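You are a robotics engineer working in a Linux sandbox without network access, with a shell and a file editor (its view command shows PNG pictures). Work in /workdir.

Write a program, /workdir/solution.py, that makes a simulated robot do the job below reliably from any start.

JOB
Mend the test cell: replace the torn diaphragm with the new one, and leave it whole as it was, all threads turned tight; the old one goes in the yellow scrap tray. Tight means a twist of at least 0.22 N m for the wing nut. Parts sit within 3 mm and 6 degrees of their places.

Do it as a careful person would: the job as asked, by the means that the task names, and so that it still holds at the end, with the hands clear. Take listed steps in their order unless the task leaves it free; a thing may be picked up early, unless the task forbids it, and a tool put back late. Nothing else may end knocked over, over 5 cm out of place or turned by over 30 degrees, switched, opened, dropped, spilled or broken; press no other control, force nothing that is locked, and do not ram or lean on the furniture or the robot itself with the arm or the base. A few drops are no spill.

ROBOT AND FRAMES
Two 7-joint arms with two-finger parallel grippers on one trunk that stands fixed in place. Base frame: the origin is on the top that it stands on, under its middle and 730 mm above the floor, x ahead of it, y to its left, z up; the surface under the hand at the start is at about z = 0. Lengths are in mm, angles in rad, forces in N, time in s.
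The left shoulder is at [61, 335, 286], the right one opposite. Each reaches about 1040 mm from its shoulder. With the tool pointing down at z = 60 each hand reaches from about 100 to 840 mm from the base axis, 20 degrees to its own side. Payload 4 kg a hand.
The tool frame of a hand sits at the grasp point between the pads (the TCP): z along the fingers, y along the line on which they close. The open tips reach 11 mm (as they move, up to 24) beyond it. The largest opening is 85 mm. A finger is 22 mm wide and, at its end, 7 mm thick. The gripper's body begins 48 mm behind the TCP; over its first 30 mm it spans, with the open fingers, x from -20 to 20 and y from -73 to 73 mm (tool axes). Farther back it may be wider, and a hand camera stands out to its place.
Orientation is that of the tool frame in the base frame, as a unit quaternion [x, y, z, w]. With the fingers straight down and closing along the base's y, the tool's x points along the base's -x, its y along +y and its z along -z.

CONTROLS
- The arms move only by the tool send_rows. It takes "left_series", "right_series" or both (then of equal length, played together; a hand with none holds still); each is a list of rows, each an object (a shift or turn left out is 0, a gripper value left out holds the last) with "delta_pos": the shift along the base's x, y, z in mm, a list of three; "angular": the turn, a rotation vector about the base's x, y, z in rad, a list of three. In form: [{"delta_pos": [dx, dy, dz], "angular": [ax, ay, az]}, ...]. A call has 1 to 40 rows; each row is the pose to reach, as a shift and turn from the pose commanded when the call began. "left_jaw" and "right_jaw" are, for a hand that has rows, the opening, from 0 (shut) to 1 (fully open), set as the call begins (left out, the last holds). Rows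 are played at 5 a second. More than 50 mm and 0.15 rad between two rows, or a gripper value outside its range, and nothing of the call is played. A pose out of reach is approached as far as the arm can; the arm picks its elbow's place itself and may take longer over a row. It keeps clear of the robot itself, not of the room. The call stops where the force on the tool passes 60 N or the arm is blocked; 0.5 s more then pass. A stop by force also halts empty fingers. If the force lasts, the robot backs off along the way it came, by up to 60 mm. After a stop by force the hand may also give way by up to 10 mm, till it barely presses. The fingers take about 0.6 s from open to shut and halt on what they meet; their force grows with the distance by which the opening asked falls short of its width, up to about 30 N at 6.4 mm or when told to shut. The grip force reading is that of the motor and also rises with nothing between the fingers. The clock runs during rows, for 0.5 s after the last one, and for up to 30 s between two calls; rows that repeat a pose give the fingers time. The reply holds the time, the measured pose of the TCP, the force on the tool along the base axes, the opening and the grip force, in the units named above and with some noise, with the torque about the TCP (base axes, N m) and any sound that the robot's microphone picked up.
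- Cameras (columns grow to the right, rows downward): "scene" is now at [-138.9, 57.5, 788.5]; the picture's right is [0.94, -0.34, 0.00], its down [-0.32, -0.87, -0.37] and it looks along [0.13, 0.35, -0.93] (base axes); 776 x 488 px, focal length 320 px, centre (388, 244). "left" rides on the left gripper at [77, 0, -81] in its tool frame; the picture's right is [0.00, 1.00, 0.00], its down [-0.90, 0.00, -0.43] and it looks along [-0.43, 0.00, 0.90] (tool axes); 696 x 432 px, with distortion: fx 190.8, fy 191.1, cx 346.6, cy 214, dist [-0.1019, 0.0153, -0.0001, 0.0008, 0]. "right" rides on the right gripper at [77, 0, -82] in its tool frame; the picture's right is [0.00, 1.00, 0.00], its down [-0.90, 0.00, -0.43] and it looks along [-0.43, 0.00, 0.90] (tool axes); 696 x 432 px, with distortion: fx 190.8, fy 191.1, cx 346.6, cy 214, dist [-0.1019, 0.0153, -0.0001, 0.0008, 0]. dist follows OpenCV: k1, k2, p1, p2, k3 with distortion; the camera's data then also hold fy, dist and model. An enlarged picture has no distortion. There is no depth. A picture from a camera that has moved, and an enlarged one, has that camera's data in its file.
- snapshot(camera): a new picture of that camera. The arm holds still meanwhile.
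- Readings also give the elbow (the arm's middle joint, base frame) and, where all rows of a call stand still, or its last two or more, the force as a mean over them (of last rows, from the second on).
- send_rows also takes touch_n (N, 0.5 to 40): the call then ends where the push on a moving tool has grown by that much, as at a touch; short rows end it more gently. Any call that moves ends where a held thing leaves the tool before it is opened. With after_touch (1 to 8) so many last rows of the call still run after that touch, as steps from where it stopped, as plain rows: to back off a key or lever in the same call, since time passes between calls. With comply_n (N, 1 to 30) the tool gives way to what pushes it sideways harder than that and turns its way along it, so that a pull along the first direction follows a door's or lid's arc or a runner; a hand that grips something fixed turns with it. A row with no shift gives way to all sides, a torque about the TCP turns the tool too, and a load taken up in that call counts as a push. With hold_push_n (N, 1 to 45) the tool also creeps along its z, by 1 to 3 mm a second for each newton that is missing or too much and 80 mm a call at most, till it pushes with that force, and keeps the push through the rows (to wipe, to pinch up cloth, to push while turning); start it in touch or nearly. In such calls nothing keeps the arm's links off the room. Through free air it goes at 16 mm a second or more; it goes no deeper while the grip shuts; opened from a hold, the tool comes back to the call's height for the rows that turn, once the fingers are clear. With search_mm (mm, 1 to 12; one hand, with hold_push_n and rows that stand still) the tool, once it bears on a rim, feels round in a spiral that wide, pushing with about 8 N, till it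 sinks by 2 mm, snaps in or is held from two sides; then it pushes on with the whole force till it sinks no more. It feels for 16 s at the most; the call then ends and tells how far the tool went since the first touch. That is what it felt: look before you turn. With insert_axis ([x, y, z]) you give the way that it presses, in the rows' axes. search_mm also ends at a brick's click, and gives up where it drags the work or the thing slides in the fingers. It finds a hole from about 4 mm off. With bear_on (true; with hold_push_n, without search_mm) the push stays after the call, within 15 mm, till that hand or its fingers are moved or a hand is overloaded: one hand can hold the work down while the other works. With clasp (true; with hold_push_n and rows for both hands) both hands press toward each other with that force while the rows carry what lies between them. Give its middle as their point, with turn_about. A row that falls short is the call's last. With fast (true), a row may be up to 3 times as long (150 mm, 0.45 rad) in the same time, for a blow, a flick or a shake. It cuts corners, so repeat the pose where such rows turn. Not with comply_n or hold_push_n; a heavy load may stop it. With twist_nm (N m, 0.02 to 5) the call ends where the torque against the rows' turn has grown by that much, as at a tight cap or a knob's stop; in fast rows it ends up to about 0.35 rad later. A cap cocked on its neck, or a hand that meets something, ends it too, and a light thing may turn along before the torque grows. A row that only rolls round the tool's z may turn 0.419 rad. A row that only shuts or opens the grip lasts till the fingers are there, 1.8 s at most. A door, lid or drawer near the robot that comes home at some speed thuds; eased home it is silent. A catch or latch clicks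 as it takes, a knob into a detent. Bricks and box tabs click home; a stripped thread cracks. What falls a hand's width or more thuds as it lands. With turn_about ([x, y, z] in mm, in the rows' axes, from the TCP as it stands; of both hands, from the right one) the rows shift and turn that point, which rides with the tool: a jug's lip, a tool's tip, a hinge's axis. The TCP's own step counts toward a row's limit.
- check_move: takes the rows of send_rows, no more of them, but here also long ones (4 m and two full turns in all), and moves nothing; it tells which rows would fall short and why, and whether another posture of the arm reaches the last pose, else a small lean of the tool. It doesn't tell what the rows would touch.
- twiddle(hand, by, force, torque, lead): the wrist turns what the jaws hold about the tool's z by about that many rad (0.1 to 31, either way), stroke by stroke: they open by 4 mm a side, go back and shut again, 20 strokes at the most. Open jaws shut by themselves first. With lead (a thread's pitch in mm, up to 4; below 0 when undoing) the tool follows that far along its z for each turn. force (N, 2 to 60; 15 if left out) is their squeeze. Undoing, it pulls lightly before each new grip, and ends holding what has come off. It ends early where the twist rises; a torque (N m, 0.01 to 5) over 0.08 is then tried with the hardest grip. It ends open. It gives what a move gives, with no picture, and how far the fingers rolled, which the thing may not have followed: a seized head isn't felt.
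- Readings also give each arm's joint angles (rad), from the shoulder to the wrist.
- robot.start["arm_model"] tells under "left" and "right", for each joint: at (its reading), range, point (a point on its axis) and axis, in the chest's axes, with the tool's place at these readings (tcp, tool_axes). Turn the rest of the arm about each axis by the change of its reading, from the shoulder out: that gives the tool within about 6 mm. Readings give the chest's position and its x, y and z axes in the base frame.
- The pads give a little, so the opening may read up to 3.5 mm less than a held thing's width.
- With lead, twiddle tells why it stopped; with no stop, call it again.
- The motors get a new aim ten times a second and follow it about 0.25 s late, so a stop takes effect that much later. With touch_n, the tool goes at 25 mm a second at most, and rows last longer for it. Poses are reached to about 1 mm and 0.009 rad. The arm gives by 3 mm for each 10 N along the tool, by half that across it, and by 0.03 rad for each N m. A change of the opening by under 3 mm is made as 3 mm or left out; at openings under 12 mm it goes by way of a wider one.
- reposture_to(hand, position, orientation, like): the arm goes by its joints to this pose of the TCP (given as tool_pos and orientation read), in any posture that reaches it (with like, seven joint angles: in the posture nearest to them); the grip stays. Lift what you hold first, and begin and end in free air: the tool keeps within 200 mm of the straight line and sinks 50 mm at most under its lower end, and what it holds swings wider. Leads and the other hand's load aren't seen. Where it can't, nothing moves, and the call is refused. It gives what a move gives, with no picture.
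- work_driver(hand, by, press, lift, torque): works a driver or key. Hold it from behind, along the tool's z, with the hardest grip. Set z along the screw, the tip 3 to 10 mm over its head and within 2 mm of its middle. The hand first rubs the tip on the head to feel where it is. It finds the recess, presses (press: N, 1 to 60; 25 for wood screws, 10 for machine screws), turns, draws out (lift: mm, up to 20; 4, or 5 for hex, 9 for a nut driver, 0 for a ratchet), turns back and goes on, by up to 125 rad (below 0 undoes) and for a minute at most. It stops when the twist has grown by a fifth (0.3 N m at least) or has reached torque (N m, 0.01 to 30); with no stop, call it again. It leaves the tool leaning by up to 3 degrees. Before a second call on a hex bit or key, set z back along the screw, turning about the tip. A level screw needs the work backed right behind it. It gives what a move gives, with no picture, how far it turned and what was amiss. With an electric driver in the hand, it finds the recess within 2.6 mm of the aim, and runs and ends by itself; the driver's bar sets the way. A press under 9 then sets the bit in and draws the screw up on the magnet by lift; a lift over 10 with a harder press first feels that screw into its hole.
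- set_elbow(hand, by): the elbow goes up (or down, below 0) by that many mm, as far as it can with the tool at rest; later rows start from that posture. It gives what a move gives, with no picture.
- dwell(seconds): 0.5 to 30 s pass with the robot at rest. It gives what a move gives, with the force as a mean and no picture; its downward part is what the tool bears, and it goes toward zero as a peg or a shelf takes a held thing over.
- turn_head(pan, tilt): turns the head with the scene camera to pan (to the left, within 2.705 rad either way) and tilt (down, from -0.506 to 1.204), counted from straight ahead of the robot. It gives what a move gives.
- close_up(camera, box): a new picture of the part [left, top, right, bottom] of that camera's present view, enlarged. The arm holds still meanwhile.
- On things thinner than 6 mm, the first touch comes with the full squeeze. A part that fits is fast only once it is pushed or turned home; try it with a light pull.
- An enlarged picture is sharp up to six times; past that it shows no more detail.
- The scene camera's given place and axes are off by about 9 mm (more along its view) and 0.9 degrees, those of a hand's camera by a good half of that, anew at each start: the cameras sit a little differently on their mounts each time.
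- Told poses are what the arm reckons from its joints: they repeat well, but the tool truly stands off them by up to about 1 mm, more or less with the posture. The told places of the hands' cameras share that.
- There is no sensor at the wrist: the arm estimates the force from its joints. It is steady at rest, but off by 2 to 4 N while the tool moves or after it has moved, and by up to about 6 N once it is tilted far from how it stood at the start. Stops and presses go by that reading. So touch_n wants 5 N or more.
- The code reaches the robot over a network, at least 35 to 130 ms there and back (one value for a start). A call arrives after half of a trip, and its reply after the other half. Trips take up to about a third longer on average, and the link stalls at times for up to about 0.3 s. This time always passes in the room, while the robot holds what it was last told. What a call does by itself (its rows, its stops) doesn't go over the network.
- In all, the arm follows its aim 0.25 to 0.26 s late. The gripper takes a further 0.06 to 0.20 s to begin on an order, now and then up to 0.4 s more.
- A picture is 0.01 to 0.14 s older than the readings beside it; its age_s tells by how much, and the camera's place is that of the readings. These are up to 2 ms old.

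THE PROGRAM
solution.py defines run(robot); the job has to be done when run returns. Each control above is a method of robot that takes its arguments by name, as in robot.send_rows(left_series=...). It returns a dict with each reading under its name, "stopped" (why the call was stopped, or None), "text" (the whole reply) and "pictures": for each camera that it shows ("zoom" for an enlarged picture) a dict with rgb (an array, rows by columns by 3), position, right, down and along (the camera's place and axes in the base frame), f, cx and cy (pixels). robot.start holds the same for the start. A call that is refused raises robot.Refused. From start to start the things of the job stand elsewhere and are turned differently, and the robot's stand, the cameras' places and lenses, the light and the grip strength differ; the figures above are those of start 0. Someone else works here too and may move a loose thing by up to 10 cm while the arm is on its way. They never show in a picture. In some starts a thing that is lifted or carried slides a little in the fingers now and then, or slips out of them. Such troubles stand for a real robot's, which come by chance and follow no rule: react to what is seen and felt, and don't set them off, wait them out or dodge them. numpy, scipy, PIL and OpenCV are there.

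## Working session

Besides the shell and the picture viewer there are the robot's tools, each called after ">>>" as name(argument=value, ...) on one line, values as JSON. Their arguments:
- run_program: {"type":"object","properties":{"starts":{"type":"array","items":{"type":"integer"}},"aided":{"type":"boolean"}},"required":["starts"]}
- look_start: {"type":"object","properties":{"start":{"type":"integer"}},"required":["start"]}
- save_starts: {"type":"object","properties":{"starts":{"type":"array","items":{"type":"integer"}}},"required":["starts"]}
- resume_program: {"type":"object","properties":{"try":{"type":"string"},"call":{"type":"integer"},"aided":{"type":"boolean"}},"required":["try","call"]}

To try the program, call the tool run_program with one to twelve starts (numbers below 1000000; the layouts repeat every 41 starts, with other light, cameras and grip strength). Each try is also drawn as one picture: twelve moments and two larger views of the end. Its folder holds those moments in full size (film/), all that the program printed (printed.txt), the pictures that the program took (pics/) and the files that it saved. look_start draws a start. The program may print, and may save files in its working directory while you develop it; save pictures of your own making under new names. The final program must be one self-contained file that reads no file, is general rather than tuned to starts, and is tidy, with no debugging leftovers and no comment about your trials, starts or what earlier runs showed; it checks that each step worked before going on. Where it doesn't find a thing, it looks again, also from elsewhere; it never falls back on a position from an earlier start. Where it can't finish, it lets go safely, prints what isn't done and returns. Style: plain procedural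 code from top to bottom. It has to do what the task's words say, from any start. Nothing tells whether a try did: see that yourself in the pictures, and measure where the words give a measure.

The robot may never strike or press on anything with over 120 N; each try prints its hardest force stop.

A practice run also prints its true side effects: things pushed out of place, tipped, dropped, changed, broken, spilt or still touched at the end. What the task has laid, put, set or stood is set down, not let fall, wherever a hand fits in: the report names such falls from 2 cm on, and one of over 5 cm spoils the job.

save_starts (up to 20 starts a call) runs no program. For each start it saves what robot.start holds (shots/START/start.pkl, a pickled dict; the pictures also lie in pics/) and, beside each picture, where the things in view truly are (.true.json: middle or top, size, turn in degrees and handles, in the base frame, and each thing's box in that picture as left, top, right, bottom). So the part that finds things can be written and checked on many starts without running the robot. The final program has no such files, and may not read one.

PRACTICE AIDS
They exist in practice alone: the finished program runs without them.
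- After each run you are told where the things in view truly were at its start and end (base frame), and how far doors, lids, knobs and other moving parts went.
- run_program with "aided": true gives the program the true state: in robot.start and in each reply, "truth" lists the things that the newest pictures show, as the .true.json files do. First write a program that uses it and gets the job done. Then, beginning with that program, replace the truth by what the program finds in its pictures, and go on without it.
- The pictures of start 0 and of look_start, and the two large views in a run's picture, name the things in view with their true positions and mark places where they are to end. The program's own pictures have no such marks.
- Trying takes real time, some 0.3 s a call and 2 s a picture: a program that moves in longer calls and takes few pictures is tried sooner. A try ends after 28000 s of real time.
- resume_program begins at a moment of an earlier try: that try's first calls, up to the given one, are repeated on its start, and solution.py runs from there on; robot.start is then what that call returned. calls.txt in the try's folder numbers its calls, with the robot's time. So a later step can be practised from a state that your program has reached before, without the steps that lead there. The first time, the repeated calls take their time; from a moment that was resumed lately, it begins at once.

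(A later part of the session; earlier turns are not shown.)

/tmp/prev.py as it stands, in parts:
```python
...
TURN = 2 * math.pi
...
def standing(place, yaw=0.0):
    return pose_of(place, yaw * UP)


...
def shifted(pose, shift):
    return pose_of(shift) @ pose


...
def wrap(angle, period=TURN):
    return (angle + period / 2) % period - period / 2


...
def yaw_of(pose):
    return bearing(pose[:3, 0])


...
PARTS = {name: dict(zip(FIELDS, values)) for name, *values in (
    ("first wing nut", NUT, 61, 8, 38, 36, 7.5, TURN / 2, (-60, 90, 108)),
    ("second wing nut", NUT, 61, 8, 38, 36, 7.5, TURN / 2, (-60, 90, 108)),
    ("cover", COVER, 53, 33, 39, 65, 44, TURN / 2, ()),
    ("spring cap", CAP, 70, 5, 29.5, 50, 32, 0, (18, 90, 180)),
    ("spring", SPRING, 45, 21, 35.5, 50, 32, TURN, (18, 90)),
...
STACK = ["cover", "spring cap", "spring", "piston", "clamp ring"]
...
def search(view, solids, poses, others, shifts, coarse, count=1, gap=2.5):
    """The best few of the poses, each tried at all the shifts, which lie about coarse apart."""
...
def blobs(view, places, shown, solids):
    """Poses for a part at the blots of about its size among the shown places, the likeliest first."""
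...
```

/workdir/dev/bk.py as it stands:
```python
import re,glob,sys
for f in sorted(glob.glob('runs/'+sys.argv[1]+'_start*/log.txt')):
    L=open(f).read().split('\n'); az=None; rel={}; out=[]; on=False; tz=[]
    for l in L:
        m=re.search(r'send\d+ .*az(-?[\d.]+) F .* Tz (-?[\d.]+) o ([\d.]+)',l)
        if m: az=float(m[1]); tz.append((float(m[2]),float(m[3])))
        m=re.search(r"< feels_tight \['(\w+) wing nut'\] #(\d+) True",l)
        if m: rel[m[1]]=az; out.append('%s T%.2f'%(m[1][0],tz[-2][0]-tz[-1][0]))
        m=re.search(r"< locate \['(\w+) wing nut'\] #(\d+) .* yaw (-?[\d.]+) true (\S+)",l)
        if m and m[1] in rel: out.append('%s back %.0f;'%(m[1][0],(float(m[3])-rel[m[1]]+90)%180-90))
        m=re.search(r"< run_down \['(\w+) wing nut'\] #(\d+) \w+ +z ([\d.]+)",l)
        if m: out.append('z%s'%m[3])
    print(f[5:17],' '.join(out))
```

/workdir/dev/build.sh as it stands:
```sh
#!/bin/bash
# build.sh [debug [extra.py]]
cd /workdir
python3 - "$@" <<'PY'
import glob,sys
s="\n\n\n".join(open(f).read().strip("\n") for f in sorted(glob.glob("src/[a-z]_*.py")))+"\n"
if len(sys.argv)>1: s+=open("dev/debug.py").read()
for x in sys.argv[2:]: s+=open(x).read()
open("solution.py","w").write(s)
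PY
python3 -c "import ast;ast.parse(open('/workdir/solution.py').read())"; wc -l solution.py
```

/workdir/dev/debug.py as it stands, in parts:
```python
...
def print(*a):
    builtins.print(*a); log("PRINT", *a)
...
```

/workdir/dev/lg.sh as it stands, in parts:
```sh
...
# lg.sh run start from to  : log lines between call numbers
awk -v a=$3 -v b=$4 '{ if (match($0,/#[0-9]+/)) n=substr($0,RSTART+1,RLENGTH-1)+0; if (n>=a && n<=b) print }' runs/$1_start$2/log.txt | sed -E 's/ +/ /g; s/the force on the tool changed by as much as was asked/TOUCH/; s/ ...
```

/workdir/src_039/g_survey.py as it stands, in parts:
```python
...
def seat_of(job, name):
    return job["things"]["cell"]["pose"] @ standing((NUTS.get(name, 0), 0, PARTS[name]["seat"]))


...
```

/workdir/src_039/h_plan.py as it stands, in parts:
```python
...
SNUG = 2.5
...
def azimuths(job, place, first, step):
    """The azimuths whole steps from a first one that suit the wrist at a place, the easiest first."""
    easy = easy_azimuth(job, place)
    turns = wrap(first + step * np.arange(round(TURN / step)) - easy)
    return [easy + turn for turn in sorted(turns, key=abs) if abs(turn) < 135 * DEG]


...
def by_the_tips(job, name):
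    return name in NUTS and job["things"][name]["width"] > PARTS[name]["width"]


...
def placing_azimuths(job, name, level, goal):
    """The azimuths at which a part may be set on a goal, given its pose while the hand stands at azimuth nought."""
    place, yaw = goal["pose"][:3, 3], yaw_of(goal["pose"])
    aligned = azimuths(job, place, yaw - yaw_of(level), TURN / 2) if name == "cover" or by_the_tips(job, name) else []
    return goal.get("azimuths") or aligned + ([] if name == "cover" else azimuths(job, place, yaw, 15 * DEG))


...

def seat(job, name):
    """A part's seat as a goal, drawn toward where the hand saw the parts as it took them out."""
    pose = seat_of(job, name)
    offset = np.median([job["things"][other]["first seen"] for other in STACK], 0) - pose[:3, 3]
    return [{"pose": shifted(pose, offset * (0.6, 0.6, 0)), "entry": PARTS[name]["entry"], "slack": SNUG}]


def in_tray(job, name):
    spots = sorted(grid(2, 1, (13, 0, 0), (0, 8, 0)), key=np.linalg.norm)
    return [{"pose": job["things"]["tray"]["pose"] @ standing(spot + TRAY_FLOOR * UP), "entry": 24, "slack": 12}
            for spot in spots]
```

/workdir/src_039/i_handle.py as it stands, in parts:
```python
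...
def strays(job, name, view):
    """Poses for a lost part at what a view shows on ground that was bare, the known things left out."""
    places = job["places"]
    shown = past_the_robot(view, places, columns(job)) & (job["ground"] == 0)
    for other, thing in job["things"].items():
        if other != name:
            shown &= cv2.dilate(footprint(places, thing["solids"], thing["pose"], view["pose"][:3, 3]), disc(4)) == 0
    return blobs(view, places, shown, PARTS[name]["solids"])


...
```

```bash
cd /workdir; python3 - <<'PY'
import re,glob,collections
import numpy as np
num=r'\[\s*(-?[\d.]+)\s+(-?[\d.]+)\s+(-?[\d.]+)\s*\]'
rows=collections.defaultdict(list)
for f in sorted(glob.glob('runs/03[014]_start*/log.txt')+glob.glob('runs/02[789]_start*/log.txt')+glob.glob('runs/042_start*/log.txt')):
    L=open(f).read().split('\n'); name=None; n=0; seen={}; prev=None
    for l in L:
        m=re.search(r"> bring \['([a-z ]+)', '(\w+)'\]",l)
        if m: name=m[1] if m[2]=='seat' else None; n=0
        if '< measure_sag' in l: n+=1
        m=re.search(r"< locate \['([a-z ]+)'\] #(\d+) ([\d.]+) .* at "+num,l)
        if m: seen[m[1]]=np.array([float(x) for x in m.groups()[3:6]])
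        m=re.search(r"< bring \['([a-z ]+)', 'seat'\] #\d+ "+num,l)
        if m:
            g=np.array([float(x) for x in m.groups()[1:4]]); below={'piston':'new diaphragm','spring':'piston','spring cap':'spring'}.get(m[1])
            rows[m[1]].append((n, np.linalg.norm((seen[below]-g)[:2]) if below in seen else 0, f[5:17]))
for k,v in rows.items():
    a=np.array([x[:2] for x in v]); print(k,len(v),'retried',(a[:,0]>1).sum(),'offset of the one below: first-time %.2f (max %.2f)'%(a[a[:,0]==1,1].mean(),a[a[:,0]==1,1].max()),[(x[0],round(x[1],1),x[2]) for x in v if x[0]>1])
PY
```

```text
new diaphragm 80 retried 3 offset of the one below: first-time 0.00 (max 0.00) [(2, 0, '027_start27/'), (5, 0, '028_start34/'), (5, 0, '028_start43/')]
clamp ring 80 retried 0 offset of the one below: first-time 0.00 (max 0.00) []
piston 80 retried 0 offset of the one below: first-time 0.77 (max 1.58) []
spring 80 retried 3 offset of the one below: first-time 0.68 (max 1.79) [(3, np.float64(0.7), '027_start38/'), (2, np.float64(0.5), '028_start30/'), (6, np.float64(1.3), '029_start45/')]
spring cap 80 retried 0 offset of the one below: first-time 0.77 (max 2.03) []
cover 81 retried 3 offset of the one below: first-time 0.00 (max 0.00) [(15, 0, '028_start54/'), (11, 0, '028_start54/'), (2, 0, '031_start70/')]
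```

```bash
cd /workdir; cp -r src src_043; python3 - <<'PY'
p='src/h_plan.py'; s=open(p).read()
old='''    place, yaw = goal["pose"][:3, 3], yaw_of(goal["pose"])
    aligned = azimuths(job, place, yaw - yaw_of(level), TURN / 2) if name == "cover" or by_the_tips(job, name) else []
'''
new='''    place, yaw, period = goal["pose"][:3, 3], yaw_of(goal["pose"]), goal.get("period", TURN / 2)
    aligned = azimuths(job, place, yaw - yaw_of(level), period) if name == "cover" or by_the_tips(job, name) else []
'''
assert old in s; s=s.replace(old,new)
old=s[s.index("def seat(job, name):"):s.index("def in_tray(job, name):")]
new='''def seat(job, name):
    """A part's seat as a goal, drawn toward where the hand saw the parts as it took them out.

    The cover is to go on the way round that it came off, unless that has proved out of reach."""
    pose, period = seat_of(job, name), TURN / 2 if "awkward" in job["things"][name] else TURN
    offset = np.median([job["things"][other]["first seen"] for other in STACK], 0) - pose[:3, 3]
    return [{"pose": shifted(pose, offset * (0.6, 0.6, 0)), "entry": PARTS[name]["entry"], "slack": SNUG,
             "period": period}]


'''
s=s.replace(old,new); open(p,'w').write(s)
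p='src/i_handle.py'; s=open(p).read()
old='''    """Poses for a lost part at what a view shows on ground that was bare, the known things left out."""
    places = job["places"]
'''
new='''    """Poses for a lost part, the way round that it was, at what a view shows of unknown things on bare ground."""
    places, yaw = job["places"], yaw_of(job["things"][name]["pose"])
'''
assert old in s; s=s.replace(old,new)
old='''    return blobs(view, places, shown, PARTS[name]["solids"])
'''
new='''    return [standing(pose[:3, 3], yaw + wrap(yaw_of(pose) - yaw, TURN / 2))
            for pose in blobs(view, places, shown, PARTS[name]["solids"])]
'''
assert old in s; s=s.replace(old,new); open(p,'w').write(s)
PY
grep -n "awkward" src/*.py; sed -n 120,145p src/g_survey.py; dev/build.sh debug; SLIP=0.02 MISS=0.1 python3 dev/mock.py 0 36; grep -c -E "DEBUGERR|Traceback" /tmp/mk/log.txt; awk 'length>120' src/*.py
```

```text
src/h_plan.py:216:            if all(apart(goal["pose"][:3, 3], spot) > 25 for spot in things[name].get("awkward", []))]
src/h_plan.py:220:    """Shares the bare bench out among the parts, the most awkward first, each with room for the fingers."""
src/h_plan.py:240:    pose, period = seat_of(job, name), TURN / 2 if "awkward" in job["things"][name] else TURN
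src/i_handle.py:172:        thing["awkward"] = thing.get("awkward", []) + [thing["pose"][:3, 3]]
        if found:
            pose = min(found, key=lambda patch: patch[0])[1]
            job["things"][name] = dict(PARTS.get(name, {}), solids=solids, pose=pose)
            return
    raise Trouble(f"the {name} was not found")


def seat_of(job, name):
    return job["things"]["cell"]["pose"] @ standing((NUTS.get(name, 0), 0, PARTS[name]["seat"]))


def survey(job):
    """Finds the cell, the bare bench, the tray and the new diaphragm."""
    cell, views = measure_cell(job, find_cell(job))
    job["things"]["cell"] = {"solids": OPEN_CELL, "pose": cell}
    for name in list(NUTS) + STACK + ["torn diaphragm"]:
        job["things"][name] = dict(PARTS[name], pose=seat_of(job, name))
    job["places"] = (cell[:3, 3] + grid(420, MAP_STEP)).reshape(421, 421, 3)
    job["bare"] = sum(bare_bench(view, job["places"], cell, columns(job)) for view in views) > 0
    map_ground(job)
    for name in ("tray", "new diaphragm"):
        find_by_colour(job, name, views, cell[:3, 3])
    map_ground(job)
1898 solution.py
The first wing nut has slipped out of the fingers.
The test cell is mended and the torn diaphragm lies in the tray.
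0 476 107 3132 15.5
The spring has slipped out of the fingers.
The test cell is mended and the torn diaphragm lies in the tray.
36 495 78 3303 15.8
0
```

>>> run_program(starts=[275,149,230,269,27,37,77,46,83,44,0,284], aided=true)

```text
start 275: the program ran to its end; ended at 1119 s after 693 calls; force stops 0; side effects: none; picture: runs/047_start275/film.png
truly, at the start (base frame, mm): new diaphragm middle [31.0, 178.0, 10.0], turned 30.0 degrees; clamp ring middle [156.0, 156.0, 46.0], turned -135.0 degrees; cell cover middle [156.0, 156.0, 72.0], turned -135.0 degrees; wing nut middle [204.0, 204.0, 75.0], turned -135.0 degrees; wing nut middle [107.0, 107.0, 75.0], turned -135.0 degrees; yellow scrap tray top [322.0, 279.0, 4.0], turned -135.0 degrees; leaflet middle [367.0, 38.0, 133.0], turned -128.0 degrees; air hose middle [388.0, 586.0, 3.0]; hose plug middle [440.0, 669.0, 8.0], turned 122.0 degrees; hose plug middle [471.0, 638.0, 8.0], turned -19.0 degrees; hose plug middle [511.0, 598.0, 8.0], turned 103.0 degrees; air hose middle [459.0, 516.0, 3.0]; hose plug middle [542.0, 567.0, 8.0], turned -32.0 degrees; scrap tray middle [322.0, 279.0, 14.0], turned -135.0 degrees
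truly, at the end (base frame, mm): clamp ring middle [156.0, 156.0, 46.0], turned -136.0 degrees; cell cover middle [156.0, 155.0, 72.0], turned -135.0 degrees; wing nut middle [204.0, 204.0, 75.0], turned 106.0 degrees; wing nut middle [107.0, 107.0, 75.0], turned 40.0 degrees; torn diaphragm middle [323.0, 278.0, 14.0], turned -151.0 degrees; yellow scrap tray top [322.0, 279.0, 4.0], turned -135.0 degrees; scrap tray middle [322.0, 279.0, 14.0], turned -135.0 degrees; leaflet middle [367.0, 38.0, 133.0], turned -128.0 degrees; hose plug middle [440.0, 669.0, 8.0], turned 122.0 degrees
The test cell is mended and the torn diaphragm lies in the tray.

start 149: the program ran to its end; ended at 1172 s after 703 calls; force stops 0; side effects: none; picture: runs/047_start149/film.png
truly, at the start (base frame, mm): new diaphragm middle [61.0, 189.0, 10.0], turned 116.0 degrees; clamp ring middle [226.0, 226.0, 46.0], turned -135.0 degrees; cell cover middle [226.0, 226.0, 72.0], turned -135.0 degrees; wing nut middle [274.0, 274.0, 75.0], turned -135.0 degrees; wing nut middle [178.0, 178.0, 75.0], turned -135.0 degrees; yellow scrap tray top [392.0, 350.0, 4.0], turned -135.0 degrees; air hose middle [530.0, 587.0, 3.0]; air hose middle [459.0, 657.0, 3.0]; leaflet middle [483.0, 150.0, 133.0], turned -142.0 degrees; hose plug middle [581.0, 669.0, 8.0], turned 103.0 degrees; hose plug middle [542.0, 708.0, 8.0], turned -19.0 degrees; hose plug middle [612.0, 638.0, 8.0], turned -32.0 degrees; hose plug middle [511.0, 740.0, 8.0], turned 122.0 degrees; scrap tray middle [392.0, 350.0, 14.0], turned -135.0 degrees
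truly, at the end (base frame, mm): cell cover middle [226.0, 226.0, 72.0], turned -136.0 degrees; wing nut middle [274.0, 274.0, 75.0], turned -97.0 degrees; wing nut middle [178.0, 178.0, 75.0], turned 78.0 degrees; torn diaphragm middle [390.0, 335.0, 14.0], turned -118.0 degrees; yellow scrap tray top [393.0, 350.0, 4.0], turned -135.0 degrees; scrap tray middle [393.0, 350.0, 14.0], turned -135.0 degrees; leaflet middle [483.0, 150.0, 133.0], turned -142.0 degrees
The test cell is mended and the torn diaphragm lies in the tray.

start 230: the program ran to its end; ended at 1211 s after 690 calls; force stops 0; side effects: none; picture: runs/047_start230/film.png
truly, at the start (base frame, mm): new diaphragm middle [88.0, 118.0, 10.0], turned 134.0 degrees; clamp ring middle [226.0, 226.0, 46.0], turned -135.0 degrees; cell cover middle [226.0, 226.0, 72.0], turned -135.0 degrees; wing nut middle [274.0, 274.0, 75.0], turned -135.0 degrees; wing nut middle [178.0, 178.0, 75.0], turned -135.0 degrees; yellow scrap tray top [392.0, 350.0, 4.0], turned -135.0 degrees; air hose middle [530.0, 587.0, 3.0]; leaflet middle [485.0, 126.0, 133.0], turned -131.0 degrees; air hose middle [459.0, 657.0, 3.0]; hose plug middle [581.0, 669.0, 8.0], turned 103.0 degrees; hose plug middle [612.0, 638.0, 8.0], turned -32.0 degrees; hose plug middle [542.0, 708.0, 8.0], turned -19.0 degrees; hose plug middle [511.0, 740.0, 8.0], turned 122.0 degrees; scrap tray middle [392.0, 350.0, 14.0], turned -135.0 degrees
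truly, at the end (base frame, mm): cell cover middle [226.0, 226.0, 72.0], turned -135.0 degrees; wing nut middle [274.0, 274.0, 75.0], turned -80.0 degrees; wing nut middle [178.0, 178.0, 75.0], turned 86.0 degrees; torn diaphragm middle [384.0, 342.0, 14.0], turned -121.0 degrees; yellow scrap tray top [393.0, 350.0, 4.0], turned -135.0 degrees; scrap tray middle [393.0, 350.0, 14.0], turned -135.0 degrees; leaflet middle [485.0, 126.0, 133.0], turned -131.0 degrees
The cover has slipped out of the fingers.
The test cell is mended and the torn diaphragm lies in the tray.

start 269: the program ran to its end; ended at 1159 s after 657 calls; force stops 0; side effects: none; picture: runs/047_start269/film.png
truly, at the start (base frame, mm): new diaphragm middle [89.0, 58.0, 10.0], turned 39.0 degrees; clamp ring middle [156.0, 226.0, 46.0], turned -135.0 degrees; cell cover middle [156.0, 226.0, 72.0], turned -135.0 degrees; wing nut middle [204.0, 274.0, 75.0], turned -135.0 degrees; wing nut middle [107.0, 178.0, 75.0], turned -135.0 degrees; yellow scrap tray top [322.0, 350.0, 4.0], turned -135.0 degrees; leaflet middle [392.0, 83.0, 133.0], turned -122.0 degrees; air hose middle [459.0, 587.0, 3.0]; hose plug middle [511.0, 669.0, 8.0], turned 103.0 degrees; hose plug middle [542.0, 638.0, 8.0], turned -32.0 degrees; air hose middle [388.0, 657.0, 3.0]; hose plug middle [471.0, 708.0, 8.0], turned -19.0 degrees; hose plug middle [440.0, 740.0, 8.0], turned 122.0 degrees; scrap tray middle [322.0, 350.0, 14.0], turned -135.0 degrees
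truly, at the end (base frame, mm): cell cover middle [155.0, 226.0, 72.0], turned -135.0 degrees; wing nut middle [204.0, 274.0, 75.0], turned -88.0 degrees; wing nut middle [107.0, 178.0, 75.0], turned 76.0 degrees; torn diaphragm middle [316.0, 320.0, 14.0], turned 90.0 degrees; yellow scrap tray top [322.0, 351.0, 4.0], turned -135.0 degrees; scrap tray middle [322.0, 351.0, 14.0], turned -135.0 degrees; leaflet middle [392.0, 83.0, 133.0], turned -122.0 degrees; hose plug middle [440.0, 740.0, 8.0], turned 122.0 degrees; air hose middle [388.0, 657.0, 3.0]
The test cell is mended and the torn diaphragm lies in the tray.

start 27: the program ran to its end; ended at 1213 s after 695 calls; force stops 0; side effects: none; picture: runs/047_start27/film.png
truly, at the start (base frame, mm): new diaphragm middle [22.0, 121.0, 10.0], turned 68.0 degrees; clamp ring middle [156.0, 226.0, 46.0], turned -135.0 degrees; cell cover middle [156.0, 226.0, 72.0], turned -135.0 degrees; wing nut middle [204.0, 274.0, 75.0], turned -135.0 degrees; wing nut middle [107.0, 178.0, 75.0], turned -135.0 degrees; yellow scrap tray top [283.0, 332.0, 4.0], turned 137.0 degrees; leaflet middle [445.0, 119.0, 133.0], turned -141.0 degrees; air hose middle [459.0, 587.0, 3.0]; air hose middle [388.0, 657.0, 3.0]; hose plug middle [511.0, 669.0, 8.0], turned 103.0 degrees; hose plug middle [471.0, 708.0, 8.0], turned -19.0 degrees; hose plug middle [542.0, 638.0, 8.0], turned -32.0 degrees; hose plug middle [440.0, 740.0, 8.0], turned 122.0 degrees; scrap tray middle [283.0, 332.0, 14.0], turned 137.0 degrees
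truly, at the end (base frame, mm): cell cover middle [155.0, 226.0, 72.0], turned -135.0 degrees; wing nut middle [204.0, 274.0, 75.0], turned -86.0 degrees; wing nut middle [107.0, 178.0, 75.0], turned 60.0 degrees; torn diaphragm middle [282.0, 333.0, 14.0], turned -148.0 degrees; yellow scrap tray top [283.0, 332.0, 4.0], turned 137.0 degrees; scrap tray middle [283.0, 332.0, 14.0], turned 137.0 degrees; leaflet middle [445.0, 119.0, 133.0], turned -141.0 degrees
The cover has slipped out of the fingers.
The test cell is mended and the torn diaphragm lies in the tray.

start 37: the program ran to its end; ended at 1170 s after 657 calls; force stops 0; side effects: none; picture: runs/047_start37/film.png
truly, at the start (base frame, mm): new diaphragm middle [33.0, 161.0, 10.0], turned -173.0 degrees; clamp ring middle [156.0, 156.0, 46.0], turned -135.0 degrees; cell cover middle [156.0, 156.0, 72.0], turned -135.0 degrees; wing nut middle [204.0, 204.0, 75.0], turned -135.0 degrees; wing nut middle [107.0, 107.0, 75.0], turned -135.0 degrees; yellow scrap tray top [322.0, 279.0, 4.0], turned -135.0 degrees; leaflet middle [401.0, 6.0, 133.0], turned -138.0 degrees; air hose middle [459.0, 516.0, 3.0]; scrap tray middle [322.0, 279.0, 14.0], turned -135.0 degrees; air hose middle [388.0, 586.0, 3.0]; hose plug middle [542.0, 567.0, 8.0], turned -32.0 degrees; hose plug middle [511.0, 598.0, 8.0], turned 103.0 degrees; hose plug middle [471.0, 638.0, 8.0], turned -19.0 degrees; hose plug middle [440.0, 669.0, 8.0], turned 122.0 degrees
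truly, at the end (base frame, mm): cell cover middle [155.0, 156.0, 72.0], turned -135.0 degrees; wing nut middle [204.0, 204.0, 75.0], turned 108.0 degrees; wing nut middle [107.0, 107.0, 75.0], turned 44.0 degrees; torn diaphragm middle [323.0, 281.0, 14.0], turned -150.0 degrees; yellow scrap tray top [322.0, 279.0, 4.0], turned -135.0 degrees; scrap tray middle [322.0, 279.0, 14.0], turned -135.0 degrees; leaflet middle [401.0, 6.0, 133.0], turned -138.0 degrees; hose plug middle [440.0, 669.0, 8.0], turned 122.0 degrees; hose plug middle [471.0, 638.0, 8.0], turned -19.0 degrees; air hose middle [388.0, 586.0, 3.0]
The test cell is mended and the torn diaphragm lies in the tray.

start 77: the program ran to its end; ended at 1128 s after 697 calls; force stops 0; side effects: none; picture: runs/047_start77/film.png
truly, at the start (base frame, mm): new diaphragm middle [277.0, 227.0, 10.0], turned -81.0 degrees; clamp ring middle [191.0, 262.0, 46.0], turned -135.0 degrees; cell cover middle [191.0, 262.0, 72.0], turned -135.0 degrees; wing nut middle [239.0, 310.0, 75.0], turned -135.0 degrees; wing nut middle [143.0, 214.0, 75.0], turned -135.0 degrees; yellow scrap tray top [357.0, 385.0, 4.0], turned -135.0 degrees; leaflet middle [401.0, 93.0, 133.0], turned -143.0 degrees; scrap tray middle [357.0, 385.0, 14.0], turned -135.0 degrees; air hose middle [494.0, 622.0, 3.0]; air hose middle [424.0, 692.0, 3.0]; hose plug middle [577.0, 673.0, 8.0], turned -32.0 degrees; hose plug middle [546.0, 704.0, 8.0], turned 103.0 degrees; hose plug middle [506.0, 744.0, 8.0], turned -19.0 degrees; hose plug middle [475.0, 775.0, 8.0], turned 122.0 degrees
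truly, at the end (base frame, mm): new diaphragm middle [191.0, 262.0, 45.0], turned -65.0 degrees; cell cover middle [190.0, 261.0, 72.0], turned -135.0 degrees; wing nut middle [239.0, 310.0, 75.0], turned 103.0 degrees; wing nut middle [143.0, 214.0, 75.0], turned -162.0 degrees; torn diaphragm middle [358.0, 386.0, 14.0], turned -135.0 degrees; yellow scrap tray top [357.0, 386.0, 4.0], turned -135.0 degrees; scrap tray middle [357.0, 386.0, 14.0], turned -135.0 degrees; leaflet middle [401.0, 93.0, 133.0], turned -143.0 degrees
The test cell is mended and the torn diaphragm lies in the tray.

start 46: the program ran to its end; ended at 1138 s after 668 calls; force stops 0; side effects: none; picture: runs/047_start46/film.png
truly, at the start (base frame, mm): new diaphragm middle [36.0, 215.0, 10.0], turned -146.0 degrees; clamp ring middle [226.0, 226.0, 46.0], turned -135.0 degrees; cell cover middle [226.0, 226.0, 72.0], turned -135.0 degrees; wing nut middle [274.0, 274.0, 75.0], turned -135.0 degrees; wing nut middle [178.0, 178.0, 75.0], turned -135.0 degrees; yellow scrap tray top [392.0, 350.0, 4.0], turned -135.0 degrees; leaflet middle [459.0, 63.0, 133.0], turned -126.0 degrees; air hose middle [459.0, 657.0, 3.0]; air hose middle [530.0, 587.0, 3.0]; hose plug middle [542.0, 708.0, 8.0], turned -19.0 degrees; hose plug middle [581.0, 669.0, 8.0], turned 103.0 degrees; hose plug middle [511.0, 740.0, 8.0], turned 122.0 degrees; hose plug middle [612.0, 638.0, 8.0], turned -32.0 degrees; scrap tray middle [392.0, 350.0, 14.0], turned -135.0 degrees
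truly, at the end (base frame, mm): clamp ring middle [226.0, 227.0, 46.0], turned -135.0 degrees; cell cover middle [226.0, 227.0, 72.0], turned -135.0 degrees; wing nut middle [274.0, 274.0, 75.0], turned -81.0 degrees; wing nut middle [178.0, 178.0, 75.0], turned 78.0 degrees; torn diaphragm middle [390.0, 336.0, 14.0], turned -120.0 degrees; yellow scrap tray top [393.0, 351.0, 4.0], turned -135.0 degrees; scrap tray middle [393.0, 351.0, 14.0], turned -135.0 degrees; leaflet middle [459.0, 63.0, 133.0], turned -126.0 degrees
The test cell is mended and the torn diaphragm lies in the tray.

start 83: the program ran to its end; ended at 1186 s after 686 calls; force stops 0; side effects: none; picture: runs/047_start83/film.png
truly, at the start (base frame, mm): new diaphragm middle [81.0, 86.0, 10.0], turned -63.0 degrees; clamp ring middle [226.0, 226.0, 46.0], turned -135.0 degrees; cell cover middle [226.0, 226.0, 72.0], turned -135.0 degrees; wing nut middle [274.0, 274.0, 75.0], turned -135.0 degrees; wing nut middle [178.0, 178.0, 75.0], turned -135.0 degrees; yellow scrap tray top [392.0, 350.0, 4.0], turned -135.0 degrees; leaflet middle [418.0, 64.0, 133.0], turned -127.0 degrees; air hose middle [530.0, 587.0, 3.0]; scrap tray middle [392.0, 350.0, 14.0], turned -135.0 degrees; air hose middle [459.0, 657.0, 3.0]; hose plug middle [612.0, 638.0, 8.0], turned -32.0 degrees; hose plug middle [581.0, 669.0, 8.0], turned 103.0 degrees; hose plug middle [542.0, 708.0, 8.0], turned -19.0 degrees; hose plug middle [511.0, 740.0, 8.0], turned 122.0 degrees
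truly, at the end (base frame, mm): cell cover middle [226.0, 227.0, 72.0], turned -135.0 degrees; wing nut middle [274.0, 274.0, 75.0], turned -80.0 degrees; wing nut middle [178.0, 178.0, 75.0], turned 79.0 degrees; torn diaphragm middle [390.0, 336.0, 14.0], turned -120.0 degrees; yellow scrap tray top [393.0, 350.0, 4.0], turned -135.0 degrees; scrap tray middle [393.0, 350.0, 14.0], turned -135.0 degrees; leaflet middle [418.0, 64.0, 133.0], turned -127.0 degrees
The test cell is mended and the torn diaphragm lies in the tray.

start 44: the program ran to its end; ended at 1165 s after 660 calls; force stops 0; side effects: none; picture: runs/047_start44/film.png
truly, at the start (base frame, mm): new diaphragm middle [284.0, 144.0, 10.0], turned 14.0 degrees; clamp ring middle [156.0, 156.0, 46.0], turned -135.0 degrees; cell cover middle [156.0, 156.0, 72.0], turned -135.0 degrees; wing nut middle [204.0, 204.0, 75.0], turned -135.0 degrees; wing nut middle [107.0, 107.0, 75.0], turned -135.0 degrees; yellow scrap tray top [322.0, 279.0, 4.0], turned -135.0 degrees; leaflet middle [417.0, 44.0, 133.0], turned -139.0 degrees; air hose middle [388.0, 586.0, 3.0]; air hose middle [459.0, 516.0, 3.0]; hose plug middle [471.0, 638.0, 8.0], turned -19.0 degrees; hose plug middle [511.0, 598.0, 8.0], turned 103.0 degrees; hose plug middle [440.0, 669.0, 8.0], turned 122.0 degrees; hose plug middle [542.0, 567.0, 8.0], turned -32.0 degrees; scrap tray middle [322.0, 279.0, 14.0], turned -135.0 degrees
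truly, at the end (base frame, mm): new diaphragm middle [155.0, 156.0, 45.0], turned 29.0 degrees; cell cover middle [155.0, 156.0, 72.0], turned -135.0 degrees; wing nut middle [204.0, 204.0, 75.0], turned 110.0 degrees; wing nut middle [107.0, 107.0, 75.0], turned 44.0 degrees; torn diaphragm middle [322.0, 280.0, 14.0], turned -150.0 degrees; yellow scrap tray top [322.0, 279.0, 4.0], turned -135.0 degrees; scrap tray middle [322.0, 279.0, 14.0], turned -135.0 degrees; leaflet middle [417.0, 44.0, 133.0], turned -139.0 degrees; hose plug middle [440.0, 669.0, 8.0], turned 122.0 degrees; hose plug middle [471.0, 638.0, 8.0], turned -19.0 degrees; air hose middle [388.0, 586.0, 3.0]
The test cell is mended and the torn diaphragm lies in the tray.

start 0: the program ran to its end; ended at 1165 s after 689 calls; force stops 0; side effects: none; picture: runs/047_start0/film.png
truly, at the start (base frame, mm): new diaphragm middle [5.0, 247.0, 10.0], turned 50.0 degrees; clamp ring middle [85.0, 156.0, 46.0], turned -135.0 degrees; cell cover middle [85.0, 156.0, 72.0], turned -135.0 degrees; wing nut middle [133.0, 204.0, 75.0], turned -135.0 degrees; wing nut middle [37.0, 107.0, 75.0], turned -135.0 degrees; yellow scrap tray top [251.0, 279.0, 4.0], turned -135.0 degrees; leaflet middle [270.0, -27.0, 133.0], turned -131.0 degrees; air hose middle [388.0, 516.0, 3.0]; hose plug middle [471.0, 567.0, 8.0], turned -32.0 degrees; hose plug middle [440.0, 598.0, 8.0], turned 103.0 degrees; air hose middle [318.0, 586.0, 3.0]; hose plug middle [400.0, 638.0, 8.0], turned -19.0 degrees; hose plug middle [369.0, 669.0, 8.0], turned 122.0 degrees; scrap tray middle [251.0, 279.0, 14.0], turned -135.0 degrees
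truly, at the end (base frame, mm): new diaphragm middle [85.0, 156.0, 45.0], turned 155.0 degrees; clamp ring middle [85.0, 156.0, 46.0], turned -135.0 degrees; cell cover middle [84.0, 155.0, 72.0], turned -135.0 degrees; wing nut middle [133.0, 204.0, 75.0], turned -128.0 degrees; wing nut middle [37.0, 107.0, 75.0], turned 52.0 degrees; torn diaphragm middle [252.0, 279.0, 14.0], turned -135.0 degrees; yellow scrap tray top [251.0, 279.0, 4.0], turned -135.0 degrees; scrap tray middle [251.0, 279.0, 14.0], turned -135.0 degrees; leaflet middle [270.0, -27.0, 133.0], turned -131.0 degrees; hose plug middle [400.0, 638.0, 8.0], turned -19.0 degrees; hose plug middle [440.0, 598.0, 8.0], turned 103.0 degrees; hose plug middle [369.0, 669.0, 8.0], turned 122.0 degrees; hose plug middle [471.0, 567.0, 8.0], turned -32.0 degrees; air hose middle [318.0, 586.0, 3.0]; air hose middle [388.0, 516.0, 3.0]
The test cell is mended and the torn diaphragm lies in the tray.

start 284: the program ran to its end; ended at 1133 s after 668 calls; force stops 0; side effects: none; picture: runs/047_start284/film.png
truly, at the start (base frame, mm): new diaphragm middle [43.0, 216.0, 10.0], turned 87.0 degrees; clamp ring middle [156.0, 226.0, 46.0], turned -135.0 degrees; cell cover middle [156.0, 226.0, 72.0], turned -135.0 degrees; wing nut middle [204.0, 274.0, 75.0], turned -135.0 degrees; wing nut middle [107.0, 178.0, 75.0], turned -135.0 degrees; yellow scrap tray top [322.0, 350.0, 4.0], turned -135.0 degrees; leaflet middle [351.0, 22.0, 133.0], turned -125.0 degrees; scrap tray middle [322.0, 350.0, 14.0], turned -135.0 degrees; air hose middle [459.0, 587.0, 3.0]; air hose middle [388.0, 657.0, 3.0]; hose plug middle [542.0, 638.0, 8.0], turned -32.0 degrees; hose plug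 middle [511.0, 669.0, 8.0], turned 103.0 degrees; hose plug middle [471.0, 708.0, 8.0], turned -19.0 degrees; hose plug middle [440.0, 740.0, 8.0], turned 122.0 degrees
truly, at the end (base frame, mm): cell cover middle [155.0, 227.0, 72.0], turned -135.0 degrees; wing nut middle [204.0, 274.0, 75.0], turned -90.0 degrees; wing nut middle [107.0, 178.0, 75.0], turned 89.0 degrees; torn diaphragm middle [322.0, 351.0, 14.0], turned -150.0 degrees; yellow scrap tray top [322.0, 350.0, 4.0], turned -135.0 degrees; scrap tray middle [322.0, 350.0, 14.0], turned -135.0 degrees; leaflet middle [351.0, 22.0, 133.0], turned -125.0 degrees
The test cell is mended and the torn diaphragm lies in the tray.
```

```bash
cd /workdir; dev/build.sh; cp solution.py dev/solution_clean_048.py; python3 dev/bk.py 047 | cut -c1-200; grep -c -E "DEBUGERR|Traceback" runs/047_*/log.txt | tr '\n' ' '; for s in 275 149 230 27 77 0; do echo == $s; grep -E "^ *[<>] (carry|pick|bring|release|locate|strays|plan_taking) \['cover'" runs/047_start$s/log.txt | sed -E 's/ +/ /g; s/array//g' | cut -c1-190; done
```

```text
1773 solution.py
047_start0/l z60.70 f T0.73 z60.45 s T0.59 z60.68 f back 6; f T0.67 z60.43 f back 7; s back 7;
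047_start149 z60.70 f T0.72 z60.58 s T0.68 z60.62 f back 4; f T0.78 z60.56 f back 6; s back 3;
047_start230 z60.70 f T0.68 z60.62 s T0.59 z60.68 f back 3; f T0.61 z60.60 f back 5; s back 3;
047_start269 z60.70 f T0.71 z60.54 s T0.49 z60.68 f back 4; f T0.84 z60.53 f back 6; s back 5;
047_start27/ z60.70 f T0.84 z60.49 s T0.67 z60.68 f back 5; f T0.74 z60.47 f back 7; s back 6;
047_start275 z60.70 f T0.85 z60.42 s T0.93 z60.68 f back 5; f T0.78 z60.40 f back 7; s back 3;
047_start284 z60.70 f T0.61 z60.60 s T0.74 z60.68 f back 3; f T0.73 z60.58 f back 7; s back 3;
047_start37/ z60.70 f T0.81 z60.46 s T0.70 z60.68 f back 6; f T0.96 z60.44 f back 6; s back 7;
047_start44/ z60.70 f T0.86 z60.46 s T0.65 z60.68 f back 6; f T0.64 z60.44 f back 7; s back 6;
047_start46/ z60.70 f T0.68 z60.59 s T0.72 z60.68 f back 3; f T0.97 z60.58 f back 5; s back 2;
047_start77/ z60.70 f T0.78 z60.62 s T0.51 z60.68 f back 2; f T0.94 z60.60 f back 3; s back 2;
047_start83/ z60.70 f T0.76 z60.59 s T0.58 z60.68 f back 4; f T0.72 z60.57 f back 6; s back 2;
runs/047_start0/log.txt:0 runs/047_start149/log.txt:0 runs/047_start230/log.txt:0 runs/047_start269/log.txt:0 runs/047_start27/log.txt:0 runs/047_start275/log.txt:0 runs/047_start284/log.txt:0 runs/047_start37/log.txt:0 runs/047_start44/log.txt:0 runs/047_start46/log.txt:0 runs/047_start77/log.txt:0 runs/047_start83/log.txt:0 == 275
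 < plan_taking ['cover'] #41 (([156.07, 153.9 , 92. , 0.79, 0. ]), ([-63.13, 160.97, 39. , 1.31, 0. ])) checks 2 cpu 0.0
 > carry ['cover', 'parking'] #249
 > pick ['cover', 'parking'] #249
 < plan_taking ['cover'] #256 (([156.07, 153.9 , 92. , 0.79, 0. ]), ([-63.13, 160.97, 39. , 1.31, 0. ])) checks 2 cpu 0.1
 < locate ['cover'] #258 0.487 q [0.49, 0.33, 0.3, 0.49] at [156.12 153.93 53. ] err [ 0.12 -2.07 0. ] yaw 45.0 true -135.0 tilt 0/0.0 checks 0 cpu 1.9
 < pick ['cover', 'parking'] #264 True checks 3 cpu 4.4
 > bring ['cover', 'parking'] #264
 < bring ['cover', 'parking'] #271 [-63.13 160.97 0. ] checks 1 cpu 2.4
 > release ['cover'] #271
 < locate ['cover'] #274 0.6 q [0.6, 0.6, 0.34] at [-62.5 161.05 0. ] err [ 1.5 -0.95 0. ] yaw 75.1 true -105.0 tilt 0/0.0 checks 0 cpu 0.6
 < release ['cover'] #274 True checks 0 cpu 0.6
 < carry ['cover', 'parking'] #274 False checks 4 cpu 7.4
 > carry ['cover', 'seat'] #483
 > pick ['cover', 'seat'] #483
 < plan_taking ['cover'] #485 (([-62.5 , 161.05, 39. , 1.31, 0. ]), ([156.05, 153.37, 92. , 0.78, -0. ])) checks 2 cpu 0.1
 < locate ['cover'] #487 0.624 q [0.62, 0.62, 0.38] at [-62.94 161.31 0. ] err [ 1.06 -0.69 0. ] yaw 75.2 true -105.0 tilt 0/0.0 checks 0 cpu 0.6
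 < pick ['cover', 'seat'] #493 True checks 2 cpu 0.7
 > bring ['cover', 'seat'] #493
 < bring ['cover', 'seat'] #500 [156.05 153.37 53. ] checks 1 cpu 1.0
 > release ['cover'] #500
 < locate ['cover'] #503 0.457 q [0.46, 0.32, 0.29, 0.47] at [156.13 153.01 53. ] err [ 0.13 -1.99 0. ] yaw 45.1 true -135.0 tilt 0/0.0 checks 0 cpu 1.6
 < release ['cover'] #503 True checks 0 cpu 1.6
 < carry ['cover', 'seat'] #503 False checks 3 cpu 3.3
== 149
 < plan_taking ['cover'] #41 (([226.11, 226.02, 92. , 0.78, 0. ]), ([-28.59, 170.09, 39. , 1.57, 0. ])) checks 2 cpu 0.1
 > carry ['cover', 'parking'] #216
 > pick ['cover', 'parking'] #216
 < plan_taking ['cover'] #223 (([226.11, 226.02, 92. , 0.78, 0. ]), ([-28.59, 170.09, 39. , 1.57, 0. ])) checks 2 cpu 0.1
 < locate ['cover'] #225 0.324 q [0.32, 0.32, 0.18, 0.38] at [225.74 226.21 53. ] err [-0.26 0.21 0. ] yaw 44.9 true -135.0 tilt 0/0.0 checks 0 cpu 1.9
 < pick ['cover', 'parking'] #231 True checks 3 cpu 4.0
 > bring ['cover', 'parking'] #231
 < bring ['cover', 'parking'] #238 [-28.59 170.09 0. ] checks 1 cpu 2.9
 > release ['cover'] #238
 < locate ['cover'] #241 0.526 q [0.53, 0.52, 0.29] at [-28.63 170.86 0. ] err [ 0.37 -0.14 0. ] yaw 89.5 true -90.0 tilt 0/0.0 checks 0 cpu 0.8
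 < release ['cover'] #241 True checks 0 cpu 0.8
 < carry ['cover', 'parking'] #241 False checks 4 cpu 7.7
 > carry ['cover', 'seat'] #493
 > pick ['cover', 'seat'] #493
 < plan_taking ['cover'] #495 (([-28.63, 170.86, 39. , 1.04, 0. ]), ([225.96, 225.93, 92. , 0.26, 0. ])) checks 2 cpu 0.1
 < locate ['cover'] #498 0.559 q [0.56, 0.56, 0.42] at [-29.77 170.88 -0. ] err [-0.77 -0.12 -0. ] yaw 89.7 true -90.0 tilt 0/0.0 checks 0 cpu 1.0
 < pick ['cover', 'seat'] #504 True checks 2 cpu 1.2
 > bring ['cover', 'seat'] #504
 < bring ['cover', 'seat'] #511 [225.96 225.93 53. ] checks 1 cpu 1.1
 > release ['cover'] #511
 < locate ['cover'] #514 0.502 q [0.5, 0.5, 0.33, 0.5] at [226.5 226.17 53. ] err [-0.5 0.17 0. ] yaw 44.7 true -135.0 tilt 0/0.0 checks 0 cpu 1.4
 < release ['cover'] #514 True checks 0 cpu 1.4
 < carry ['cover', 'seat'] #514 False checks 3 cpu 3.7
== 230
 < plan_taking ['cover'] #41 (([226.48, 225.95, 92. , 0.79, 0. ]), ([ -6.82, 162.15, 39. , 0.79, 0. ])) checks 2 cpu 0.0
 > carry ['cover', 'parking'] #216
 > pick ['cover', 'parking'] #216
 < plan_taking ['cover'] #223 (([226.48, 225.95, 92. , 0.79, 0. ]), ([ -6.82, 162.15, 39. , 0.79, 0. ])) checks 2 cpu 0.1
 < locate ['cover'] #225 0.355 q [0.35, 0.33, 0.2, 0.39] at [226.85 226.19 53. ] err [0.85 0.19 0. ] yaw 45.1 true -135.0 tilt 0/0.0 checks 0 cpu 1.5
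 < pick ['cover', 'parking'] #231 True checks 3 cpu 3.7
 > bring ['cover', 'parking'] #231
 < bring ['cover', 'parking'] #238 [ -6.82 162.15 0. ] checks 1 cpu 2.5
 > release ['cover'] #238
 < locate ['cover'] #241 0.444 q [0.44, 0.43, 0.23] at [ -6.29 161.93 0. ] err [ 0.71 -0.07 0. ] yaw 45.1 true -135.0 tilt 0/0.0 checks 0 cpu 0.9
 < release ['cover'] #241 True checks 0 cpu 0.9
 < carry ['cover', 'parking'] #241 False checks 4 cpu 7.1
 > carry ['cover', 'seat'] #468
 > pick ['cover', 'seat'] #468
 < plan_taking ['cover'] #470 (([ -6.29, 161.93, 39. , 1.05, 0. ]), ([226.33, 225.76, 92. , 1.05, -0. ])) checks 2 cpu 0.0
 < locate ['cover'] #473 0.465 q [0.47, 0.46, 0.26] at [ -6.58 161.6 0. ] err [ 0.42 -0.4 0. ] yaw 45.1 true -135.0 tilt 0/0.0 checks 0 cpu 0.9
 < pick ['cover', 'seat'] #479 False checks 2 cpu 1.1
 > pick ['cover', 'seat'] #479
 < strays ['cover'] #483 True [] checks 0 cpu 0.2
 < locate ['cover'] #484 0.534 q [0.53, 0.53, 0.19, 0.54, 0.54, 0.2] at [ -8.04 166.66 0. ] err [-0.04 0.66 0. ] yaw 47.1 true -133.0 tilt 0/0.0 checks 0 cpu 14.8
 < plan_taking ['cover'] #486 (([ -8.04, 166.66, 39. , 1.05, 0. ]), ([226.33, 225.76, 92. , 1.01, -0. ])) checks 2 cpu 0.1
 < locate ['cover'] #488 0.51 q [0.51, 0.51, 0.26] at [ -7.89 166.54 -0. ] err [ 0.11 0.54 -0. ] yaw 47.2 true -133.0 tilt 0/0.0 checks 0 cpu 0.9
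 < pick ['cover', 'seat'] #494 True checks 3 cpu 16.2
 > bring ['cover', 'seat'] #494
 < bring ['cover', 'seat'] #501 [226.33 225.76 53. ] checks 1 cpu 0.9
 > release ['cover'] #501
 < locate ['cover'] #504 0.372 q [0.37, 0.25, 0.21, 0.4] at [226.31 225.68 53. ] err [ 0.31 -0.32 0. ] yaw 45.1 true -135.0 tilt 0/0.0 checks 0 cpu 1.7
 < release ['cover'] #504 True checks 0 cpu 1.7
 < carry ['cover', 'seat'] #504 False checks 6 cpu 19.8
== 27
 < plan_taking ['cover'] #44 (([155.55, 226.96, 92. , 0.78, 0. ]), ([-49.58, 177.75, 39. , 0.78, 0. ])) checks 2 cpu 0.0
 > carry ['cover', 'parking'] #221
 > pick ['cover', 'parking'] #221
 < plan_taking ['cover'] #228 (([155.55, 226.96, 92. , 0.78, 0. ]), ([-49.58, 177.75, 39. , 0.78, 0. ])) checks 2 cpu 0.0
 < locate ['cover'] #230 0.431 q [0.43, 0.43, 0.28, 0.45] at [154.68 226.42 53. ] err [-1.32 0.42 0. ] yaw 44.9 true -135.0 tilt 0/0.0 checks 0 cpu 1.8
 < pick ['cover', 'parking'] #236 True checks 3 cpu 3.5
 > bring ['cover', 'parking'] #236
 < bring ['cover', 'parking'] #243 [-49.58 177.75 0. ] checks 1 cpu 2.3
 > release ['cover'] #243
 < locate ['cover'] #246 0.51 q [0.51, 0.51, 0.29] at [-48.92 179.03 0. ] err [0.08 1.03 0. ] yaw 44.9 true -135.0 tilt 0/0.0 checks 0 cpu 0.6
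 < release ['cover'] #246 True checks 0 cpu 0.6
 < carry ['cover', 'parking'] #246 False checks 4 cpu 6.4
 > carry ['cover', 'seat'] #455
 > pick ['cover', 'seat'] #455
 < plan_taking ['cover'] #457 (([-48.92, 179.03, 39. , 1.05, 0. ]), ([154.88, 226.47, 92. , 1.05, -0. ])) checks 2 cpu 0.0
 < locate ['cover'] #460 0.537 q [0.54, 0.54, 0.33] at [-49.65 178.8 -0. ] err [-0.65 0.8 -0. ] yaw 44.9 true -135.0 tilt 0/0.0 checks 0 cpu 0.9
 < pick ['cover', 'seat'] #466 False checks 2 cpu 1.1
 > pick ['cover', 'seat'] #466
 < strays ['cover'] #470 True [([-50., 177.])] checks 0 cpu 0.2
 < locate ['cover'] #471 0.644 q [0.64, 0.64, 0.64, 0.63, 0.63, 0.36] at [-50.01 181.37 0. ] err [-0.01 0.37 0. ] yaw 48.6 true -131.0 tilt 0/0.0 checks 0 cpu 13.0
 < locate ['cover'] #472 0.647 q [0.65, 0.65, 0.42, 0.62, 0.62, 0.42] at [-50.12 181.33 0. ] err [-0.12 0.33 0. ] yaw 48.6 true -131.0 tilt 0/0.0 checks 0 cpu 12.1
 < plan_taking ['cover'] #474 (([-50.12, 181.33, 39. , 1.05, 0. ]), ([154.88, 226.47, 92. , 0.98, -0. ])) checks 2 cpu 0.1
 < locate ['cover'] #476 0.559 q [0.56, 0.56, 0.32] at [-50.8 180.52 -0. ] err [-0.8 -0.48 -0. ] yaw 48.6 true -131.0 tilt 0/0.0 checks 0 cpu 0.8
 < pick ['cover', 'seat'] #482 False checks 3 cpu 26.2
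 > pick ['cover', 'seat'] #482
 < strays ['cover'] #486 True [([-81., 239.])] checks 0 cpu 0.2
 < locate ['cover'] #487 0.0 q [0.18, 0.19, 0.21, 0.21, 0.19, 0.19] at [-50.8 180.52 -0. ] err [ 32.2 -63.48 -0. ] yaw 48.6 true -133.0 tilt 0/0.0 checks 0 cpu 13.1
 < locate ['cover'] #488 0.654 q [0.65, 0.65, 0.21, 0.66, 0.66, 0.25] at [-82.71 244.86 0. ] err [0.29 0.86 0. ] yaw 47.2 true -133.0 tilt 0/0.0 checks 0 cpu 10.2
 < plan_taking ['cover'] #490 (([-82.71, 244.86, 39. , 1.31, 0. ]), ([154.88, 226.47, 92. , 1.27, -0. ])) checks 2 cpu 0.0
 < locate ['cover'] #492 0.61 q [0.61, 0.61, 0.61] at [-83.62 244.51 -0. ] err [-0.62 0.51 -0. ] yaw 47.1 true -133.0 tilt 0/0.0 checks 0 cpu 0.8
 < pick ['cover', 'seat'] #498 True checks 3 cpu 24.5
 > bring ['cover', 'seat'] #498
 < bring ['cover', 'seat'] #505 [154.88 226.47 53. ] checks 1 cpu 1.0
 > release ['cover'] #505
 < locate ['cover'] #508 0.533 q [0.53, 0.49, 0.24, 0.61] at [154.47 225.89 53. ] err [-0.53 0.89 0. ] yaw 44.7 true -135.0 tilt 0/0.0 checks 0 cpu 1.5
 < release ['cover'] #508 True checks 0 cpu 1.5
 < carry ['cover', 'seat'] #508 False checks 9 cpu 54.2
== 77
 < plan_taking ['cover'] #80 (([190.78, 261.7 , 92. , 0.79, 0. ]), ([-21.28, 162.55, 39. , 0.79, 0. ])) checks 2 cpu 0.0
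 > carry ['cover', 'parking'] #252
 > pick ['cover', 'parking'] #252
 < plan_taking ['cover'] #259 (([190.78, 261.7 , 92. , 0.79, 0. ]), ([-21.28, 162.55, 39. , 0.79, 0. ])) checks 2 cpu 0.0
 < locate ['cover'] #261 0.515 q [0.52, 0.51, 0.3, 0.51] at [190.8 261.61 53. ] err [-0.2 -0.39 0. ] yaw 45.1 true -135.0 tilt 0/0.0 checks 0 cpu 1.5
 < pick ['cover', 'parking'] #267 True checks 3 cpu 3.2
 > bring ['cover', 'parking'] #267
 < bring ['cover', 'parking'] #274 [-21.28 162.55 0. ] checks 1 cpu 2.3
 > release ['cover'] #274
 < locate ['cover'] #277 0.643 q [0.64, 0.64, 0.34] at [-22.07 163.17 0. ] err [-0.07 0.17 0. ] yaw 44.7 true -135.0 tilt 0/0.0 checks 0 cpu 0.9
 < release ['cover'] #277 True checks 0 cpu 0.9
 < carry ['cover', 'parking'] #277 False checks 4 cpu 6.3
 > carry ['cover', 'seat'] #492
 > pick ['cover', 'seat'] #492
 < plan_taking ['cover'] #494 (([-22.07, 163.17, 39. , 1.05, 0. ]), ([190.68, 261.59, 92. , 1.05, 0. ])) checks 2 cpu 0.1
 < locate ['cover'] #497 0.638 q [0.64, 0.64, 0.36] at [-22.17 163.19 0. ] err [-0.17 0.19 0. ] yaw 44.7 true -135.0 tilt 0/0.0 checks 0 cpu 0.7
 < pick ['cover', 'seat'] #503 True checks 2 cpu 0.9
 > bring ['cover', 'seat'] #503
 < bring ['cover', 'seat'] #510 [190.68 261.59 53. ] checks 1 cpu 1.2
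 > release ['cover'] #510
 < locate ['cover'] #513 0.511 q [0.51, 0.43, 0.3, 0.53] at [190.07 261.77 53. ] err [0.07 0.77 0. ] yaw 45.3 true -135.0 tilt 0/0.0 checks 0 cpu 1.9
 < release ['cover'] #513 True checks 0 cpu 1.9
 < carry ['cover', 'seat'] #513 False checks 3 cpu 4.0
== 0
 < plan_taking ['cover'] #56 (([ 84.77, 155.01, 92. , 0.78, 0. ]), ([-92.02, 133.93, 39. , 0.78, 0. ])) checks 2 cpu 0.0
 > carry ['cover', 'parking'] #231
 > pick ['cover', 'parking'] #231
 < plan_taking ['cover'] #238 (([ 84.77, 155.01, 92. , 0.78, 0. ]), ([-92.02, 133.93, 39. , 0.78, 0. ])) checks 2 cpu 0.0
 < locate ['cover'] #240 0.432 q [0.43, 0.42, 0.29, 0.43] at [ 84.61 154.88 53. ] err [-0.39 -1.12 0. ] yaw 45.0 true -135.0 tilt 0/0.0 checks 0 cpu 1.3
 < pick ['cover', 'parking'] #246 True checks 3 cpu 2.7
 > bring ['cover', 'parking'] #246
 < bring ['cover', 'parking'] #253 [-92.02 133.93 0. ] checks 1 cpu 2.3
 > release ['cover'] #253
 < locate ['cover'] #256 0.52 q [0.52, 0.52, 0.37] at [-90.87 133.88 0. ] err [ 0.13 -0.12 0. ] yaw 45.2 true -135.0 tilt 0/0.0 checks 0 cpu 1.2
 < release ['cover'] #256 True checks 0 cpu 1.2
 < carry ['cover', 'parking'] #256 False checks 4 cpu 6.1
 > carry ['cover', 'seat'] #471
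 > pick ['cover', 'seat'] #471
 < plan_taking ['cover'] #473 (([-90.87, 133.88, 39. , 1.31, 0. ]), ([ 84.56, 154.85, 92. , 1.3 , -0. ])) checks 2 cpu 0.0
 < locate ['cover'] #476 0.575 q [0.58, 0.57, 0.24] at [-91.13 133.84 -0. ] err [-0.13 -0.16 -0. ] yaw 45.2 true -135.0 tilt 0/0.0 checks 0 cpu 1.8
 < pick ['cover', 'seat'] #482 True checks 2 cpu 2.1
 > bring ['cover', 'seat'] #482
 < bring ['cover', 'seat'] #489 [ 84.56 154.85 53. ] checks 1 cpu 1.1
 > release ['cover'] #489
 < locate ['cover'] #492 0.548 q [0.54, 0.55, 0.55, 0.55] at [ 84.08 154.35 53. ] err [ 0.08 -0.65 0. ] yaw 44.8 true -135.0 tilt 0/0.0 checks 0 cpu 2.1
 < release ['cover'] #492 True checks 0 cpu 2.1
 < carry ['cover', 'seat'] #492 False checks 3 cpu 5.3
```

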